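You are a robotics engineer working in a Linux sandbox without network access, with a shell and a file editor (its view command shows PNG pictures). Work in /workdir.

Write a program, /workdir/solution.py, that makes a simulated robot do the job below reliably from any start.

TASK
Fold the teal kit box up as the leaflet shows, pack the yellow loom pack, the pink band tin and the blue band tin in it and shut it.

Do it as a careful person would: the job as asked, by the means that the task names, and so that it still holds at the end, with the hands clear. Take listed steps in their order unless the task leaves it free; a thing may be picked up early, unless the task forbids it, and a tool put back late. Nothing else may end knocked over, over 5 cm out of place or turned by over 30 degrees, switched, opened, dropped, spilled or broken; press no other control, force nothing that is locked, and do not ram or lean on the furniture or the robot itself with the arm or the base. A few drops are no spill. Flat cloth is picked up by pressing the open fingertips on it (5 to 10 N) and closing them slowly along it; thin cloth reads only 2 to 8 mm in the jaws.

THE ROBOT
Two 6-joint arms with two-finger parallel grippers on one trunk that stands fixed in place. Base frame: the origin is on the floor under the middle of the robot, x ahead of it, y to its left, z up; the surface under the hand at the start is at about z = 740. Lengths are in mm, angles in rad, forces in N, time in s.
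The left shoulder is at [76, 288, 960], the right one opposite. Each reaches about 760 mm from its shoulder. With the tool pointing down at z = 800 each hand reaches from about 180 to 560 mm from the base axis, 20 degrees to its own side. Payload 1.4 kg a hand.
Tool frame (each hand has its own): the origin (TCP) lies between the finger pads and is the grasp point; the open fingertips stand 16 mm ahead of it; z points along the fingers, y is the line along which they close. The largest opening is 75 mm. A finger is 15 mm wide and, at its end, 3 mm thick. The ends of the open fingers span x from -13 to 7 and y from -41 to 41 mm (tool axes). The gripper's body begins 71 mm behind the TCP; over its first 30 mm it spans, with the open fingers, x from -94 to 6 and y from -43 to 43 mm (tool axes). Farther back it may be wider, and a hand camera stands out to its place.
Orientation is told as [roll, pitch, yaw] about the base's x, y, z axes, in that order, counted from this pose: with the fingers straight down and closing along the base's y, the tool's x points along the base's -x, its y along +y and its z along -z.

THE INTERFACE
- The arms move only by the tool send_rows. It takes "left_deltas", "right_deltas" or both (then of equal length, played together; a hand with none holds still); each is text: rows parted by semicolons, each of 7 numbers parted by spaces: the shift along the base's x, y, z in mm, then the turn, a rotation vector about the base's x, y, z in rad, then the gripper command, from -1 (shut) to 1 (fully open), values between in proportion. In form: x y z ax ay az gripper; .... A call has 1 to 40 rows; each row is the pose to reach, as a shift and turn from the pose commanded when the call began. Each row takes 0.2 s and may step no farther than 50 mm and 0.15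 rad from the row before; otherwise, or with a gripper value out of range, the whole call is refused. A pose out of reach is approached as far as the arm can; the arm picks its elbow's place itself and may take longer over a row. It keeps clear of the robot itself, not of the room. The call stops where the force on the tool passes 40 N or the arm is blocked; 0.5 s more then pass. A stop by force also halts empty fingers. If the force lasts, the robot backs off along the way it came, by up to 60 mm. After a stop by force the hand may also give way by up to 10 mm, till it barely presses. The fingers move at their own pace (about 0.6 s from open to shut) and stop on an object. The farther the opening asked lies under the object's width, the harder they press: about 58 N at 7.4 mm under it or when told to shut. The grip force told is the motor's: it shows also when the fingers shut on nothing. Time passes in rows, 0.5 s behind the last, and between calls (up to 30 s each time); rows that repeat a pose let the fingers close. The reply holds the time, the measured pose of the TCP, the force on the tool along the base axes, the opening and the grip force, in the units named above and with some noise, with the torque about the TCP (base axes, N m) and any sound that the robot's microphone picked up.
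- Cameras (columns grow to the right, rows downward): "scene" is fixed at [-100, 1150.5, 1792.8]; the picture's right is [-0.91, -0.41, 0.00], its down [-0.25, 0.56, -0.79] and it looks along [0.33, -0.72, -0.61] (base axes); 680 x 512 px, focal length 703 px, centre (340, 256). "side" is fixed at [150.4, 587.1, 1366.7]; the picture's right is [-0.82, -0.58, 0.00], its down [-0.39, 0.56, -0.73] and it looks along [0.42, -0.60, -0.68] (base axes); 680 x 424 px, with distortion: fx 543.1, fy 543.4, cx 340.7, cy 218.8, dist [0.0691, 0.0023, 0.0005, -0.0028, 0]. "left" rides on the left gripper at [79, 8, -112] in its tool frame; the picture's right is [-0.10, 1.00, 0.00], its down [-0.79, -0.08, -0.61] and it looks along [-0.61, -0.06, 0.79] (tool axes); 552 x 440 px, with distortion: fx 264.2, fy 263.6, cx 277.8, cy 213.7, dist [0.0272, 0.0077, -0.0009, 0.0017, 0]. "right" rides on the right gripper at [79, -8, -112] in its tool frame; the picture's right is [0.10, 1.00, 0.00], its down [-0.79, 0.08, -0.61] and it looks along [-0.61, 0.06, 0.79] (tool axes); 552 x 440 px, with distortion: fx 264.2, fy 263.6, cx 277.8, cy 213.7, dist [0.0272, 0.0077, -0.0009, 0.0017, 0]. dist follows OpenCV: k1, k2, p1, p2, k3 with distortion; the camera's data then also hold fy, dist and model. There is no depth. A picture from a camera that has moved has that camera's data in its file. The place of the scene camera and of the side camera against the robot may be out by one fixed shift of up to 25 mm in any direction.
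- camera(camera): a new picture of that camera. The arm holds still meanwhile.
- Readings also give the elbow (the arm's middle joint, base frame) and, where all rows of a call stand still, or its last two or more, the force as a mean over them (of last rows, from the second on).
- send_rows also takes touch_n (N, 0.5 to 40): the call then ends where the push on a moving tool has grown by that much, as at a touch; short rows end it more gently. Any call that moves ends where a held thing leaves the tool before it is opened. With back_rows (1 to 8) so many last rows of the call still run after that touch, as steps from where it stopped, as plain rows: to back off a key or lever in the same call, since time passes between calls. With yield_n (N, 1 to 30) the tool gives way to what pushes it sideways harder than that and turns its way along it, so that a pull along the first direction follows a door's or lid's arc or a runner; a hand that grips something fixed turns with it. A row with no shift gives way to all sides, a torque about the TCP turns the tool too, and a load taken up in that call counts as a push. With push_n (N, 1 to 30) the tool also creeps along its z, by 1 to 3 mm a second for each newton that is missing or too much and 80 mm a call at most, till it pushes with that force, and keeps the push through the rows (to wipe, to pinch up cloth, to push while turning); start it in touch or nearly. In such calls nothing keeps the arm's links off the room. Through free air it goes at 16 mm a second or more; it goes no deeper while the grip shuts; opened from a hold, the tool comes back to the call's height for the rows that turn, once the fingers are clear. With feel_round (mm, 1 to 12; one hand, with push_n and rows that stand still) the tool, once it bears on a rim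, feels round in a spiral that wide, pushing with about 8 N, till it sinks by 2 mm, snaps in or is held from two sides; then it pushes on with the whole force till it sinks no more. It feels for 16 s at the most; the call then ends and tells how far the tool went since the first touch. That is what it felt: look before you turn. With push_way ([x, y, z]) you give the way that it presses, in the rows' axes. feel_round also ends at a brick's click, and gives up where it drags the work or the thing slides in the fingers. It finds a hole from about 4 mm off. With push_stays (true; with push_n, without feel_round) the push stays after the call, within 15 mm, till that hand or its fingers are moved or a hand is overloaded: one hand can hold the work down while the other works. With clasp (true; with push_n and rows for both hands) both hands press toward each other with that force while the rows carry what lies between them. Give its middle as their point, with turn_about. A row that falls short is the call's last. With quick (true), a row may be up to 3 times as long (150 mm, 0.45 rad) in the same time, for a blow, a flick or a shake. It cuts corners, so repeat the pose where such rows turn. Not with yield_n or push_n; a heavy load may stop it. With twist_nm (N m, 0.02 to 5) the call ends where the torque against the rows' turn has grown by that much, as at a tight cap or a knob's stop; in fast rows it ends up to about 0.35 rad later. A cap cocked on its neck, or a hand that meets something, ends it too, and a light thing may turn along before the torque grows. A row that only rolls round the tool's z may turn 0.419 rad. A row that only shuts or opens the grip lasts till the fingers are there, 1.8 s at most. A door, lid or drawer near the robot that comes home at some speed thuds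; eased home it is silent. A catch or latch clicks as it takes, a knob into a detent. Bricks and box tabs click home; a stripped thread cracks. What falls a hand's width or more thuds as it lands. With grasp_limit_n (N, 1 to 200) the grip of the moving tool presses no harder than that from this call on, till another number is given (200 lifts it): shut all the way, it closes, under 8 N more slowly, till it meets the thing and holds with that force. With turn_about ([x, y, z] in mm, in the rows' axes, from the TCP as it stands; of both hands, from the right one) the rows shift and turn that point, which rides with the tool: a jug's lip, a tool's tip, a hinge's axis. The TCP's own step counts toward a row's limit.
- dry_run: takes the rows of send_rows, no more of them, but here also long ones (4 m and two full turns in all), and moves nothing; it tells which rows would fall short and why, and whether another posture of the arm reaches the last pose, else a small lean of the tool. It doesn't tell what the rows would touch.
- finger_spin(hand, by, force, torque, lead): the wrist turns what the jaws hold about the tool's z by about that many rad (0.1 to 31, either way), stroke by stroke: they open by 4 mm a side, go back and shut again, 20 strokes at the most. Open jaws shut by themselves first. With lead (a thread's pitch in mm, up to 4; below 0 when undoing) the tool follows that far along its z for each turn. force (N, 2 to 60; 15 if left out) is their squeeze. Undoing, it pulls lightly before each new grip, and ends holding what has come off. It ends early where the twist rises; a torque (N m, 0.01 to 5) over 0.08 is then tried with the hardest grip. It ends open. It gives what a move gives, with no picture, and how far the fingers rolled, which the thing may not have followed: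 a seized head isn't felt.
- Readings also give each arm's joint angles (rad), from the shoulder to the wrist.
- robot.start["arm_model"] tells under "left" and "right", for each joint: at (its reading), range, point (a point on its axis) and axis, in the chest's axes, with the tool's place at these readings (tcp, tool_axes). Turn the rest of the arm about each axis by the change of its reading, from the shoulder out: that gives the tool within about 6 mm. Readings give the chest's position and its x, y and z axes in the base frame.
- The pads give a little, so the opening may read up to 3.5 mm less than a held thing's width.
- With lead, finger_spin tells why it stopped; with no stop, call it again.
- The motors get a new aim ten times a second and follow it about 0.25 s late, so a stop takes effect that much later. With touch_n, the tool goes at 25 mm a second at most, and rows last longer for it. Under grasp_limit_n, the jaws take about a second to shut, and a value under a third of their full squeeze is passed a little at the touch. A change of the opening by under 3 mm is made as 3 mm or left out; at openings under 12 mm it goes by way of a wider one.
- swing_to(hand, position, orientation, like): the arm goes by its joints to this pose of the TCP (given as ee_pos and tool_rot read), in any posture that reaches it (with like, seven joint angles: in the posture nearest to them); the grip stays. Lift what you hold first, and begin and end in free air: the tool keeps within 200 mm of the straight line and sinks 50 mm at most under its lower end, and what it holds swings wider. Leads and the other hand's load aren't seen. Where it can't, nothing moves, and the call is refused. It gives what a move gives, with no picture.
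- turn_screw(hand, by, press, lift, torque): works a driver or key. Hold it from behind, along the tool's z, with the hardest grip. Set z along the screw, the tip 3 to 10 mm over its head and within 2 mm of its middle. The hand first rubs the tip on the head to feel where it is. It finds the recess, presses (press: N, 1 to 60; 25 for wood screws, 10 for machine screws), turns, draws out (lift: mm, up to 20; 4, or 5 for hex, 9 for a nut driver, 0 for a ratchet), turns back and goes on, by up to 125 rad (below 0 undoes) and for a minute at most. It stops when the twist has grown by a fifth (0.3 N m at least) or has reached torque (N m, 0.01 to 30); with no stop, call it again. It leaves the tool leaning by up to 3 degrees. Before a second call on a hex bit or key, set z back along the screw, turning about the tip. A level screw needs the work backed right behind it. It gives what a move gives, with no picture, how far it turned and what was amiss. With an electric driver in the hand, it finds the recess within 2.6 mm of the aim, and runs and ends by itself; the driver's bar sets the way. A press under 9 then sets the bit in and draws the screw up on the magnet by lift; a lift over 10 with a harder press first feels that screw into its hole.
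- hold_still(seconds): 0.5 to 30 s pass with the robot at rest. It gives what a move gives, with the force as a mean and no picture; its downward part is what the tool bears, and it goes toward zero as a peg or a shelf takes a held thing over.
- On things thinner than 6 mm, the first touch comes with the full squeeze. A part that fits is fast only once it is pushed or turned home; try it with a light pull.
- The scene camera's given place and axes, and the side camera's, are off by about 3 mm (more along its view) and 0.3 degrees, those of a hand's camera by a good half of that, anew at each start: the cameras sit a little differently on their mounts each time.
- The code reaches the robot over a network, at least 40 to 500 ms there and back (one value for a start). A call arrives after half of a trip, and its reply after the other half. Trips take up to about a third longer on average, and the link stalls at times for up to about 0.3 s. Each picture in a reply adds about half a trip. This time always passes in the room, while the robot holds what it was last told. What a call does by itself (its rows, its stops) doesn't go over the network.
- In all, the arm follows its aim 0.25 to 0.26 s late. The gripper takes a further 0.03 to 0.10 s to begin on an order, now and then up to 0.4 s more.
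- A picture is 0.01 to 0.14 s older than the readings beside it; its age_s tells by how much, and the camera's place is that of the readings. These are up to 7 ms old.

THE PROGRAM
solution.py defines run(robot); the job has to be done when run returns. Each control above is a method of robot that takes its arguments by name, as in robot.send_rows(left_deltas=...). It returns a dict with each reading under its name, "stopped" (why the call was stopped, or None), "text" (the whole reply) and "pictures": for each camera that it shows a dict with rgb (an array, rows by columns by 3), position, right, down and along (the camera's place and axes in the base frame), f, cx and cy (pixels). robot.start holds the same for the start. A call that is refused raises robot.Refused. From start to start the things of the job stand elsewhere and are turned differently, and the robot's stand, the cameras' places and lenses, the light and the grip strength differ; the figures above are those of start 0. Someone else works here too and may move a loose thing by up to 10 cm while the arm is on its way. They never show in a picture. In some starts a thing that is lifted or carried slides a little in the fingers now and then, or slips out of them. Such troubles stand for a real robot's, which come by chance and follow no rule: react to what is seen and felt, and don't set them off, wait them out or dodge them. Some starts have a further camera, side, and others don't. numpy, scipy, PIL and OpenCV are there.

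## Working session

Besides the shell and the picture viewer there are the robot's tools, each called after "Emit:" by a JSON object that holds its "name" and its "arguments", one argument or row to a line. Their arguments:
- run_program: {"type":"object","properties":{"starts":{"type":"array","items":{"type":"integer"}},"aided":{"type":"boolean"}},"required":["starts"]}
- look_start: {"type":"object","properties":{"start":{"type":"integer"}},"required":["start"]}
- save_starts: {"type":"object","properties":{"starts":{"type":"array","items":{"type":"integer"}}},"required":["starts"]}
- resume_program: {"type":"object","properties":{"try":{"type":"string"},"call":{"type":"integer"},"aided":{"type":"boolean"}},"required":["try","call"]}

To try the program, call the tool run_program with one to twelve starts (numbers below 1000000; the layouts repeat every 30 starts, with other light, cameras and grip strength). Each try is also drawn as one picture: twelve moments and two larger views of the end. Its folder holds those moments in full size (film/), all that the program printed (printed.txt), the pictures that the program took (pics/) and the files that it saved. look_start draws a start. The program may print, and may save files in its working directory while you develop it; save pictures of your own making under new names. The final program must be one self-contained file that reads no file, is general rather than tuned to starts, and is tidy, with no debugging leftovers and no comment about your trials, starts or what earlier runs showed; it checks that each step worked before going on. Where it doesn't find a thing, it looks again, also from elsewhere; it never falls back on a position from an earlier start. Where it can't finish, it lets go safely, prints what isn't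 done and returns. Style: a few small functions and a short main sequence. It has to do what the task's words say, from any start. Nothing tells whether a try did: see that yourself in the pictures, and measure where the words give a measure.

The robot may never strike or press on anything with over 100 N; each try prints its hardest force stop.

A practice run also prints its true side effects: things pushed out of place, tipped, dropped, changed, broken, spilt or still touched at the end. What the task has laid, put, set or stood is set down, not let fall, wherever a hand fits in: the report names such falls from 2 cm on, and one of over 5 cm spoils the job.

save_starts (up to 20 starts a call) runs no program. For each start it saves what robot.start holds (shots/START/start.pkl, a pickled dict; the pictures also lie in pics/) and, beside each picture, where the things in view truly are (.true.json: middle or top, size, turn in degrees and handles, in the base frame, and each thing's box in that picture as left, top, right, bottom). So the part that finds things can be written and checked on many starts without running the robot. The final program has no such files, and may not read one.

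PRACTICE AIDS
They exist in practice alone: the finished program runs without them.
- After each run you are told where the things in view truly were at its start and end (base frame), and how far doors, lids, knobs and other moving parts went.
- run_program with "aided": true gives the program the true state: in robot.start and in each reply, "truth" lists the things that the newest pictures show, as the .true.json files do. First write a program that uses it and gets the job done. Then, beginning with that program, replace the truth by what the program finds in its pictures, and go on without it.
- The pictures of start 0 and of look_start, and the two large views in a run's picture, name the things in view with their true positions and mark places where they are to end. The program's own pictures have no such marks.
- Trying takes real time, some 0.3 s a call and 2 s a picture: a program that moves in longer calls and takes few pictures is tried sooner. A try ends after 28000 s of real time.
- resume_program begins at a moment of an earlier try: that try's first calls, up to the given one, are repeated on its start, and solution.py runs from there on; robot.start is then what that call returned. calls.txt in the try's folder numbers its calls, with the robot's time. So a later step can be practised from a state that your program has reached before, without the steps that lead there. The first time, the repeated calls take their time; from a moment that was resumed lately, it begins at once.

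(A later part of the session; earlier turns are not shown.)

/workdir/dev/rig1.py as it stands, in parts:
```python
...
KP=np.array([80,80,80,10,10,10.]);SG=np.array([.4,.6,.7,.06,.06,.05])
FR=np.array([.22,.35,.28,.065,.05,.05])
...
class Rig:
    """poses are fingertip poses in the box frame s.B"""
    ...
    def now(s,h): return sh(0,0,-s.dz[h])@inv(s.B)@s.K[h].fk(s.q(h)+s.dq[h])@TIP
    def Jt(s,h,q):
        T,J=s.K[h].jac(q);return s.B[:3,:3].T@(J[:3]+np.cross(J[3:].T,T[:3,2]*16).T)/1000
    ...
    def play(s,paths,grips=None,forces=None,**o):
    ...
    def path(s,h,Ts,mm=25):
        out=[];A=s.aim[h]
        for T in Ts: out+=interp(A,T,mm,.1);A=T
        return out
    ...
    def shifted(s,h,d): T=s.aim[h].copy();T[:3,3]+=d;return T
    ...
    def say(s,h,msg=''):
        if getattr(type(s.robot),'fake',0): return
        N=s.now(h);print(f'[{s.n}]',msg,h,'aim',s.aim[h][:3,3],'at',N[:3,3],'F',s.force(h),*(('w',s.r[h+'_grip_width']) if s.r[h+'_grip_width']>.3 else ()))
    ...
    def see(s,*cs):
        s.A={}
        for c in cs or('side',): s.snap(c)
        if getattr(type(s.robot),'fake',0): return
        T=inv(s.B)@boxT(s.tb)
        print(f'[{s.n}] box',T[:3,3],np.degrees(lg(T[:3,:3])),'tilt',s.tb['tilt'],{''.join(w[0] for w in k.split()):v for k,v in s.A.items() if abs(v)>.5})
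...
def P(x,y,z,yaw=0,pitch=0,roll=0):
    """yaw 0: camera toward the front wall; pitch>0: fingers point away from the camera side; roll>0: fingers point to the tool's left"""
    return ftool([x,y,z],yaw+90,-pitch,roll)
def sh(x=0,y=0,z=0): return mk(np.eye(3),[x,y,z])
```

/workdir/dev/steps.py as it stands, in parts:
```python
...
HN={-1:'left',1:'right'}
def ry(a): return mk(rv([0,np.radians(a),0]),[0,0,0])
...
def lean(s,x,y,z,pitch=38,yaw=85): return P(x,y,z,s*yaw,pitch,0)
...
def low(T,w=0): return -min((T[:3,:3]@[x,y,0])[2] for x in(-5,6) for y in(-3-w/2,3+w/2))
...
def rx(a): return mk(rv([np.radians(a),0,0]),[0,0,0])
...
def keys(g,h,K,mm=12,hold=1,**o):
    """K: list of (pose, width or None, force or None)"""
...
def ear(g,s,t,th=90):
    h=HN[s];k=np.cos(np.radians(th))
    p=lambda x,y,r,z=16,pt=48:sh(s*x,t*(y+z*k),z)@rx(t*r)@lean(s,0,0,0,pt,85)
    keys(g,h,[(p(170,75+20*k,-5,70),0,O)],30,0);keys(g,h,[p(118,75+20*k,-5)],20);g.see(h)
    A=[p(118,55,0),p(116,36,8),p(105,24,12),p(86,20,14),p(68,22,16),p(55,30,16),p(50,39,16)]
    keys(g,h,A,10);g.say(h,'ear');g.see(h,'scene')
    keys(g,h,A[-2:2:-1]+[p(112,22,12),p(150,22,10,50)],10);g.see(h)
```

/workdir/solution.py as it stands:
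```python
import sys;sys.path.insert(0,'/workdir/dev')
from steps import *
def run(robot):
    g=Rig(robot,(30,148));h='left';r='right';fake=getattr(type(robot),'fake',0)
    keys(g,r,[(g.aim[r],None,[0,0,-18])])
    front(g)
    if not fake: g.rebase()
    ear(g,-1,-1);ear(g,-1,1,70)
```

View /workdir/pics/a.png

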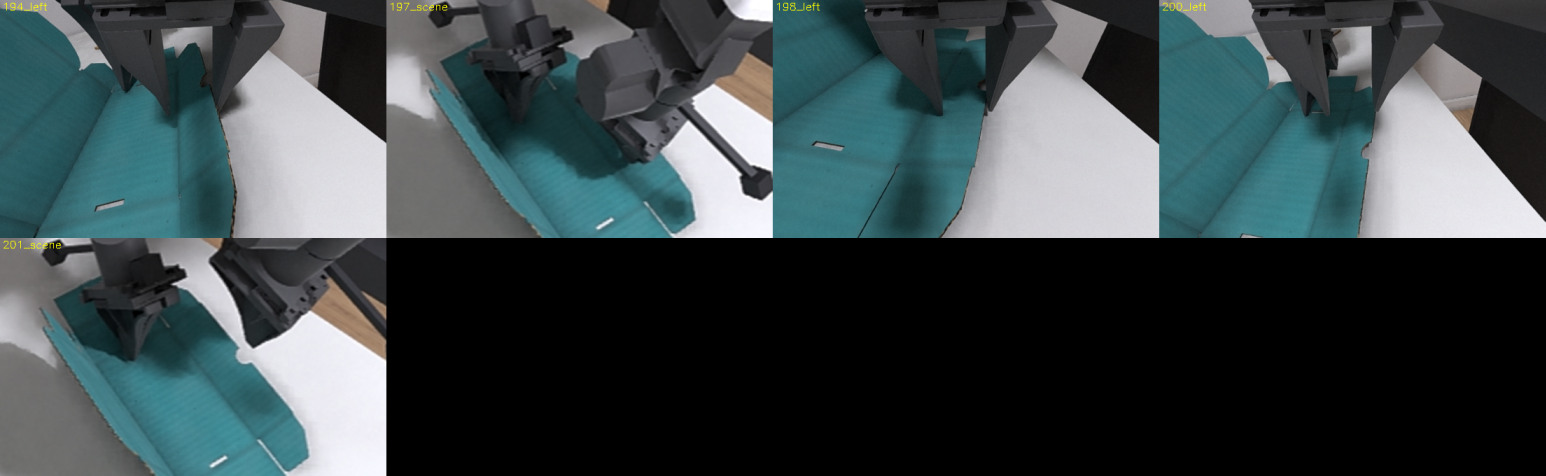

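```bash
cd /workdir; cat > /tmp/t.py <<'EOF'
import sys;sys.path.insert(0,'/workdir/dev')
from steps import *
import glob
np.set_printoptions(precision=2,suppress=True,linewidth=200)
def w(run,n,h):
    S=pickle.load(open(glob.glob(f'/workdir/runs/{run:03d}*')[0]+f'/st{n}.pkl','rb'));K=S['K'][h];q=S['qq'][h]
    e=K.ik(S['cmd'][h],q)[0]-q;tau=KP*e-S['sg'][h]*FR
    T,J=K.jac(q);Jt=np.vstack([(J[:3]+np.cross(J[3:].T,T[:3,2]*16).T)/1000,J[3:]]);R=S['B'][:3,:3]
    W=np.linalg.solve(Jt.T,tau);ax=J[3:].T@R
    x=np.linalg.lstsq(np.c_[Jt.T@np.r_[R[:,0]*0,R[:,0]]]/SG[:,None],tau/SG,rcond=None)[0]
    print(run,n,h,'tau',tau,'sg',S['sg'][h],'F',R.T@W[:3],'M',R.T@W[3:],'Mx only',x)
for a in[(27,101,'left'),(27,106,'left'),(28,115,'left'),(28,121,'left'),(28,124,'right'),(28,126,'right'),(28,128,'right'),(29,136,'right'),(30,139,'right'),(30,141,'right'),(30,142,'right'),(31,151,'left'),(31,153,'left')]: w(*a)
EOF
python3 /tmp/t.py
```

```text
27 101 left tau [-0.3   0.29  0.17 -0.16  0.02  0.02] sg [ 1.  1. -1.  1.  1.  1.] F [-0.73 -0.44 -1.19] M [ 0.24 -0.17  0.07] Mx only [0.15]
27 106 left tau [-0.27  0.59 -0.12 -0.08 -0.01 -0.01] sg [ 1.    0.14  1.   -1.    1.   -1.  ] F [-0.45  1.9  -2.83] M [ 0.07 -0.11 -0.08] Mx only [0.08]
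28 115 left tau [ 0.17 -0.17  0.04 -0.35  0.04 -0.19] sg [ 1. -1.  1. -1.  1. -1.] F [-0.49 -0.64 -1.54] M [ 0.84  0.01 -0.26] Mx only [0.37]
28 121 left tau [-0.14  0.45  0.12  0.01 -0.01 -0.04] sg [ 1.  1.  1. -1.  1. -1.] F [-0.58  0.44 -2.21] M [ 0.3  -0.09 -0.12] Mx only [-0.02]
28 124 right tau [ 0.08  0.55 -0.72  0.08  0.01  0.01] sg [-1.  1. -1.  1. -1. -1.] F [-1.34  8.31  0.06] M [-1.77 -0.34  1.92] Mx only [-0.04]
28 126 right tau [ 1.15  1.27 -0.75  0.07 -0.02 -0.04] sg [ 1.  1. -1. -1. -1.  1.] F [-4.51 10.88 -2.32] M [-2.46 -0.6   3.2 ] Mx only [-0.02]
28 128 right tau [ 0.91  0.29  0.66 -0.06  0.01  0.06] sg [ 1.  1. -1. -1. -1.  1.] F [-1.01 -5.73 -0.88] M [ 0.99  0.08 -1.26] Mx only [-0.01]
29 136 right tau [-0.22  1.01 -0.05  0.    0.04 -0.02] sg [ 1.  1.  1. -1.  1. -1.] F [-0.52  1.32 -4.86] M [0.62 0.71 0.04] Mx only [0.01]
30 139 right tau [-0.56  1.42  0.37  0.53 -0.01 -0.01] sg [ 1.  1.  1. -1.  1. -1.] F [ 0.54  2.2  -4.66] M [0.26 0.37 0.34] Mx only [-0.26]
30 141 right tau [0.41 1.22 1.04 0.24 0.21 0.04] sg [-1.  1. -1.  1. -1. -1.] F [-0.14 -1.88 -2.81] M [ 0.26  0.08 -0.27] Mx only [-0.09]
30 142 right tau [-0.15 -0.57  0.03 -0.05  0.06  0.08] sg [-1. -1. -1.  1. -1. -1.] F [ 0.59 -2.14  0.86] M [ 0.52  0.1  -0.57] Mx only [-0.01]
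31 151 left tau [ 0.14  0.11 -0.09 -0.01 -0.01 -0.04] sg [ 1.    1.    1.   -1.    1.    0.94] F [ 0.72  0.19 -0.48] M [-0.03  0.14 -0.02] Mx only [0.01]
31 153 left tau [-0.58 -0.04 -0.93 -0.38  0.29 -0.11] sg [-1.  1. -1.  1. -1. -1.] F [ 0.17  3.93 -0.75] M [-0.39  0.16 -0.06] Mx only [0.46]
```

```bash
cd /workdir; cat >> dev/steps.py <<'EOF'
def front(g,s=-1,w=36):
    h=HN[s];c=lambda y,z,r:sh(s*30,y,z)@rx(r)@lean(s,0,0,0,20,90)@sh(0,-s*w/2)
    keys(g,h,[(c(-112,70,15),w,O)],30,0);keys(g,h,[c(-108,6,18)],20)
    e=lambda t,o=14:c(-51-50*np.cos(np.radians(t))+o*.3,50*np.sin(np.radians(t))-o*.95,18)
    keys(g,h,[(e(24),None,[0,1,0]),(e(35),None,[0,1.5,0]),e(48)],6);g.say(h);g.see(h)
    keys(g,h,[e(60),e(72)],6);g.say(h);g.see(h)
    keys(g,h,[(c(-51,33,12),None,[0,1,0])],6);g.say(h);g.see(h)
    keys(g,h,[(c(-34,29,10),None,[0,1.5,-1])],6);g.say(h);g.see(h)
    keys(g,h,[c(-24,20,6),c(-18,10,5),(c(-17,5,5),None,[0,.5,-4])],8);g.say(h,'flat');g.see('scene',h)
    keys(g,h,[(c(-20,14,5),None,O),c(-30,26,5),c(-45,32,5),c(-68,33,8),c(-70,80,8)],10);g.see(h,'scene')
EOF
sed -i 's/lean(s,0,0,0,pt,85)/lean(s,0,0,0,pt,72)/' dev/steps.py; python3 dev/fake.py 19 30 148
```

```text
   #149 arms 239 beam 84 table 3
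ok 181 calls 41 s
```

Emit:
{"name": "resume_program", "arguments": {
  "try": "030_start19",
  "call": 148,
  "aided": true
}}

```text
start 19: the program ran to its end; ended at 256 s after 33 calls; force stops 0; side effects: kit box is still touched; picture: runs/032_start19/film.png
truly, at the start (base frame, mm): teal kit box middle [334.0, 22.0, 741.0], turned -115.0 degrees; yellow loom pack middle [396.0, -427.0, 758.0], turned 152.0 degrees; teal kit box inside top [338.0, 20.0, 742.0], turned -115.0 degrees; pink band tin middle [467.0, -295.0, 757.0], turned 152.0 degrees; blue band tin middle [431.0, -361.0, 757.0], turned 152.0 degrees; teal kit box front wall middle [266.0, 53.0, 741.0], turned to 0.0 degrees (shut 90.0, open 0.0); teal kit box right front ear middle [223.0, -43.0, 741.0], turned to -0.0 degrees (shut 90.0, open 0.0); teal kit box right outer wall middle [288.0, -79.0, 741.0], turned to -0.0 degrees (shut 90.0, open 0.0); teal kit box right wall top middle [277.0, -104.0, 741.0], turned to -0.0 degrees (shut 90.0, open 0.0); teal kit box right inner wall middle [265.0, -128.0, 741.0], turned to -0.0 degrees (shut 90.0, open 0.0); teal kit box right back ear middle [358.0, -105.0, 741.0], turned to 0.0 degrees (shut 90.0, open 0.0); teal kit box back wall middle [403.0, -10.0, 741.0], turned to -0.0 degrees (shut 90.0, open 0.0); teal kit box left front ear middle [311.0, 149.0, 741.0], turned to -0.0 degrees (shut 90.0, open 0.0); teal kit box left outer wall middle [381.0, 123.0, 741.0], turned to -0.0 degrees (shut 90.0, open 0.0); party goods board middle [431.0, -361.0, 744.0], turned 152.0 degrees; teal kit box left wall top middle [392.0, 148.0, 741.0], turned to -0.0 degrees (shut 90.0, open 0.0)
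truly, at the end (base frame, mm): teal kit box middle [371.0, 85.0, 741.0], turned -94.0 degrees; yellow loom pack middle [396.0, -427.0, 758.0], turned 152.0 degrees; teal kit box inside top [375.0, 84.0, 742.0], turned -94.0 degrees; pink band tin middle [467.0, -295.0, 757.0], turned 152.0 degrees; blue band tin middle [431.0, -361.0, 757.0], turned 152.0 degrees; teal kit box right outer wall middle [364.0, -26.0, 741.0], turned to 0.0 degrees (shut 90.0, open 0.0); teal kit box right back ear middle [425.0, -25.0, 762.0], turned to 0.9 degrees (shut 90.0, open 0.0); teal kit box right wall top middle [362.0, -53.0, 741.0], turned to 1.3 degrees (shut 90.0, open 0.0); teal kit box left inner wall middle [382.0, 249.0, 741.0], turned to 0.1 degrees (shut 90.0, open 0.0); teal kit box left wall top middle [380.0, 223.0, 741.0], turned to 0.3 degrees (shut 90.0, open 0.0); teal kit box right front ear middle [304.0, -16.0, 762.0], turned to -1.3 degrees (shut 90.0, open 0.0); teal kit box left back ear middle [418.0, 168.0, 771.0], turned to 81.1 degrees (shut 90.0, open 0.0); teal kit box left outer wall middle [379.0, 195.0, 741.0], turned to 0.0 degrees (shut 90.0, open 0.0); teal kit box right inner wall middle [360.0, -80.0, 742.0], turned to -0.0 degrees (shut 90.0, open 0.0); teal kit box back wall middle [433.0, 80.0, 764.0], turned to 64.4 degrees (shut 90.0, open 0.0); teal kit box left lid wing middle [473.0, 174.0, 832.0], turned to 1.5 degrees (shut 90.0, open 0.0)
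truly, parts that move: teal kit box front wall turns from 90 (shut) to 0 (open) degrees: 0 at the start, 0 to 140.3 on the way, 67.1 at the end; teal kit box right front ear turns from 90 (shut) to 0 (open) degrees: -0 at the start, -5 to 1.4 on the way, -1.3 at the end; teal kit box right outer wall turns from 90 (shut) to 0 (open) degrees: -0 at the start, -0 to 0.9 on the way, 0 at the end; teal kit box right wall top turns from 90 (shut) to 0 (open) degrees: -0 at the start, -0 to 1.3 on the way, 1.3 at the end; teal kit box right inner wall turns from 90 (shut) to 0 (open) degrees: -0 at the start, -0 to -0 on the way, -0 at the end; teal kit box right back ear turns from 90 (shut) to 0 (open) degrees: 0 at the start, 0 to 0.9 on the way, 0.9 at the end; teal kit box back wall turns from 90 (shut) to 0 (open) degrees: -0 at the start, -0 to 70.5 on the way, 64.4 at the end; teal kit box left front ear turns from 90 (shut) to 0 (open) degrees: -0 at the start, -5 to 154.9 on the way, 80.9 at the end
[152]  left aim [-30.  -63.1  29.4] at [-28.3 -62.9  29.1] F [-0.6  1.   1.4] w 36.0
[153] box [0. 0. 1.] [ 0.  0. -1.] tilt 0 {'fw': 46.9, 'row': 0.9, 'rbe': 0.9, 'rwt': 1.3, 'bw': 70.4, 'rfe': 1.4, 'rlw': 1.4, 'l': -1.2}
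[154]  left aim [-30.  -45.1  39.8] at [-33.  -51.   36.3] F [0.1 2.  0.5] w 36.3
[155] box [-2.  4.  1.] [ 0.  0. -3.] tilt 0 {'row': 0.9, 'fw': 58.0, 'rbe': 0.9, 'rwt': 1.3, 'rfe': 1.4, 'bw': 70.3, 'rlw': 1.4, 'l': -1.2}
[156]  left aim [-30.  -33.4  36.7] at [-32.4 -46.4  33.8] F [ 0.1  2.7 -1.8] w 36.3
[157] box [-2.  5.  1.] [ 0.  0. -4.] tilt 0 {'fw': 63.8, 'row': 0.9, 'rbe': 0.9, 'rwt': 1.3, 'rfe': 1.4, 'bw': 70.2, 'rlw': 1.4, 'l': -1.2}
[158]  left aim [-30.  -16.3  32.1] at [-31.2 -27.5  29.1] F [-0.2  3.  -1.7] w 36.3
[159] box [-2.  5.  1.] [ 0.  0. -4.] tilt 0 {'fw': 85.7, 'row': 0.9, 'rbe': 0.9, 'rwt': 1.3, 'rfe': 1.4, 'bw': 70.2, 'rlw': 1.4, 'lbe': 15.3}
[160] flat left aim [-30.    0.9   6.6] at [-30.8 -11.1  13.7] F [  1.3   2.6 -12.2] w 36.3
[162] box [-2.  5.  1.] [ 0.  0. -4.] tilt 0 {'fw': 140.3, 'rbe': 0.9, 'rfe': -5.0, 'rwt': 1.3, 'lfe': -5.0, 'bw': 70.2, 'rlw': 1.4, 'lbe': 15.3}
[165] box [-3.  5.  1.] [ 0.  0. -4.] tilt 0 {'rbe': 0.9, 'rwt': 1.3, 'fw': 74.0, 'rfe': -1.3, 'bw': 70.1, 'rlw': 1.4, 'lfe': -1.3, 'l': -1.2}
[168] box [0. 0. 1.] [0. 0. 0.] tilt 0 {'lfe': -1.3, 'rbe': 0.9, 'rwt': 1.3, 'rfe': -1.3, 'bw': 70.1, 'rlw': 1.4}
[169] ear left aim [-50. -39.  16.] at [-51.9 -37.7  15. ] F [ 0.2 -0.5  0.3]
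[171] box [0. 0. 1.] [0. 0. 0.] tilt 0 {'lfe': 154.9, 'rbe': 0.9, 'rwt': 1.3, 'fw': 67.1, 'rfe': -1.3, 'bw': 70.1, 'lbe': 15.3}
[173] box [0. 0. 1.] [0. 0. 0.] tilt 0 {'rbe': 0.9, 'rwt': 1.3, 'rfe': -1.3, 'lfe': 80.9, 'bw': 70.1, 'rlw': 1.4}
[176] box [0. 0. 1.] [0. 0. 0.] tilt 0 {'lbe': 15.3, 'rbe': 0.9, 'rwt': 1.3, 'llw': 1.2, 'rfe': -1.3, 'bw': 70.0}
[177] ear left aim [-50.   44.5  16. ] at [-50.6  40.2  13.6] F [ 0.4  0.6 -0.3]
[179] box [0. 0. 1.] [0. 0. 0.] tilt 0 {'lbe': 155.1, 'rbe': 0.9, 'rwt': 1.3, 'bw': 64.4, 'lfe': 80.9, 'rfe': -1.3, 'llw': 1.5}
[181] box [0. 0. 1.] [0. 0. 0.] tilt 0 {'rbe': 0.9, 'rwt': 1.3, 'rfe': -1.3, 'lbe': 81.1, 'bw': 64.4, 'llw': 1.5}
```

```bash
cd /workdir; cat >> dev/steps.py <<'EOF'
def stroke(g,h,p,n,f=3.0):
    """land outside the edge, push; returns the felt edge place (u,z)"""
    F=lambda f,z:np.r_[-f*np.array(n,float),z]
    g.play({h:[p(12,12),p(9,4),p(8,0),p(8,-2),p(8,-2)]},forces={h:[F(0,0),F(0,0),F(0,-1),F(0,-1.5)]});z=g.now(h)[2,3]-p(0,0)[2,3]
    g.play({h:[p(4,z),p(0,z),p(-3,z),p(-3,z),p(-3,z)]},forces={h:[F(1,-1.5),F(2,-1.5),F(f,-1.5)]})
    d=g.now(h)[:3,3]-p(0,0)[:3,3];return d[:2]@n,d[2]
def flap(g,s,y=22,w=55,pitch=15):
    h=HN[s];R=P(0,0,0,0,pitch,s*3);z0=low(R);p=lambda u,z:sh(s*(189+u),y,z+z0)@R@sh(0,s*w/2);F=lambda f,z:[-s*f,0,z];nm=h+' outer wall'
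    keys(g,h,[(p(12,70),w,O)],30,0);fake=getattr(type(g.robot),'fake',0)
    for i in range(3):
        u,z=stroke(g,h,p,(s,0));print('edge',round(u,1),round(z,1))
        if i==2 or i and (fake or a>2): break
        keys(g,h,[(p(u,z),None,F(3,0)),(p(u-.5,z+8),None,F(2.5,0)),(p(u-1,z+16),None,F(1.5,0)),(p(u-3,z+24),None,F(1,0))],8,0);g.see(h)
        keys(g,h,[(p(12,z+24),None,O)],6,0);g.see(h);a=g.A.get(nm,0)*2+g.A.get(h+' wall top',0)+g.A.get(h+' inner wall',0)
    e=lambda a,b,o=3:p(52*np.cos(np.radians(a))+51*np.cos(np.radians(a+b))-103,52*np.sin(np.radians(a))+51*np.sin(np.radians(a+b))-o)
    keys(g,h,[(p(u,z),None,F(2.5,0)),(e(5,7),None,F(1.5,0)),e(10,14),e(20,28),(e(30,42),None,F(1,0))],9);g.say(h);g.see(h)
    keys(g,h,[e(40,52),(e(42,50,22),None,O),p(-100,64),p(-116,62)],9);g.say(h);g.see(h,'scene')
    keys(g,h,[p(-70,66),p(-40,80),p(-35,115)],12);g.see(h,'scene')
def roll(g,s,w=40,pitch=25):
    h=HN[s];I=lambda x,z,r,w=w:sh(s*x,0,z)@ry(s*r)@P(0,0,0,0,pitch,0)@sh(0,-s*w/2)
    keys(g,h,[(I(185,125,20),w,O),I(180,64,28)],25);g.see(h)
    keys(g,h,[I(120,64,28),I(70,63,28)],12);g.say(h);g.see(h,'scene')
    keys(g,h,[I(50,58,28)],8);g.say(h);g.see(h)
    keys(g,h,[I(48,45,22),I(49,32,14)],8);g.say(h);g.see(h,'scene')
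    keys(g,h,[(I(58,20,6,30),30),(I(70,14,0,19),19)],6);g.say(h);g.see(h)
    keys(g,h,[(I(83.5,14,0,0),0)],6,hold=3);g.say(h);g.see(h,'scene')
    keys(g,h,[(g.aim[h],25),g.shifted(h,[0,0,80])],15);g.see(h,'scene')
EOF
cat > solution.py <<'EOF'
import sys;sys.path.insert(0,'/workdir/dev')
from steps import *
def run(robot):
    g=Rig(robot,(32,181));h='left';r='right';fake=getattr(type(robot),'fake',0)
    keys(g,h,[P(-200,10,90,-20,25,-10)],30,0)
    flap(g,-1);roll(g,-1)
EOF
python3 dev/fake.py 19 32 181; python3 -c "
import sys;sys.path.insert(0,'dev')
from steps import *
print((sh(-100,0,60)@ry(-28)@P(0,0,0,0,25,0)@sh(0,20)), P(0,0,0,0,0,-28)[:3,2])"
```

```text
edge -3.0 -2.0
edge -3.0 -2.0
ok 217 calls 39 s
[[   0.2   -0.9    0.4 -117.7]
 [  -0.9    0.     0.4    0. ]
 [  -0.4   -0.5   -0.8   50.6]
 [   0.     0.     0.     1. ]] [ 0.5 -0.  -0.9]
```

```bash
cd /workdir; cat solution.py; ls dev; wc -l dev/*.py
```

```text
import sys;sys.path.insert(0,'/workdir/dev')
from steps import *
def run(robot):
    g=Rig(robot,(32,181));h='left';r='right';fake=getattr(type(robot),'fake',0)
    keys(g,h,[P(-200,10,90,-20,25,-10)],30,0)
    flap(g,-1);roll(g,-1)
__pycache__
avg.npy
body.py
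cal.py
cal_fit.pkl
fake.py
flat.py
half.npy
kin.py
outline.py
refine.py
rig0.py
rig1.py
show.py
steps.py
util.py
   33 dev/body.py
   28 dev/cal.py
   41 dev/fake.py
   49 dev/flat.py
   38 dev/kin.py
   49 dev/outline.py
   37 dev/refine.py
   30 dev/rig0.py
  118 dev/rig1.py
   18 dev/show.py
  182 dev/steps.py
   32 dev/util.py
  655 total
```

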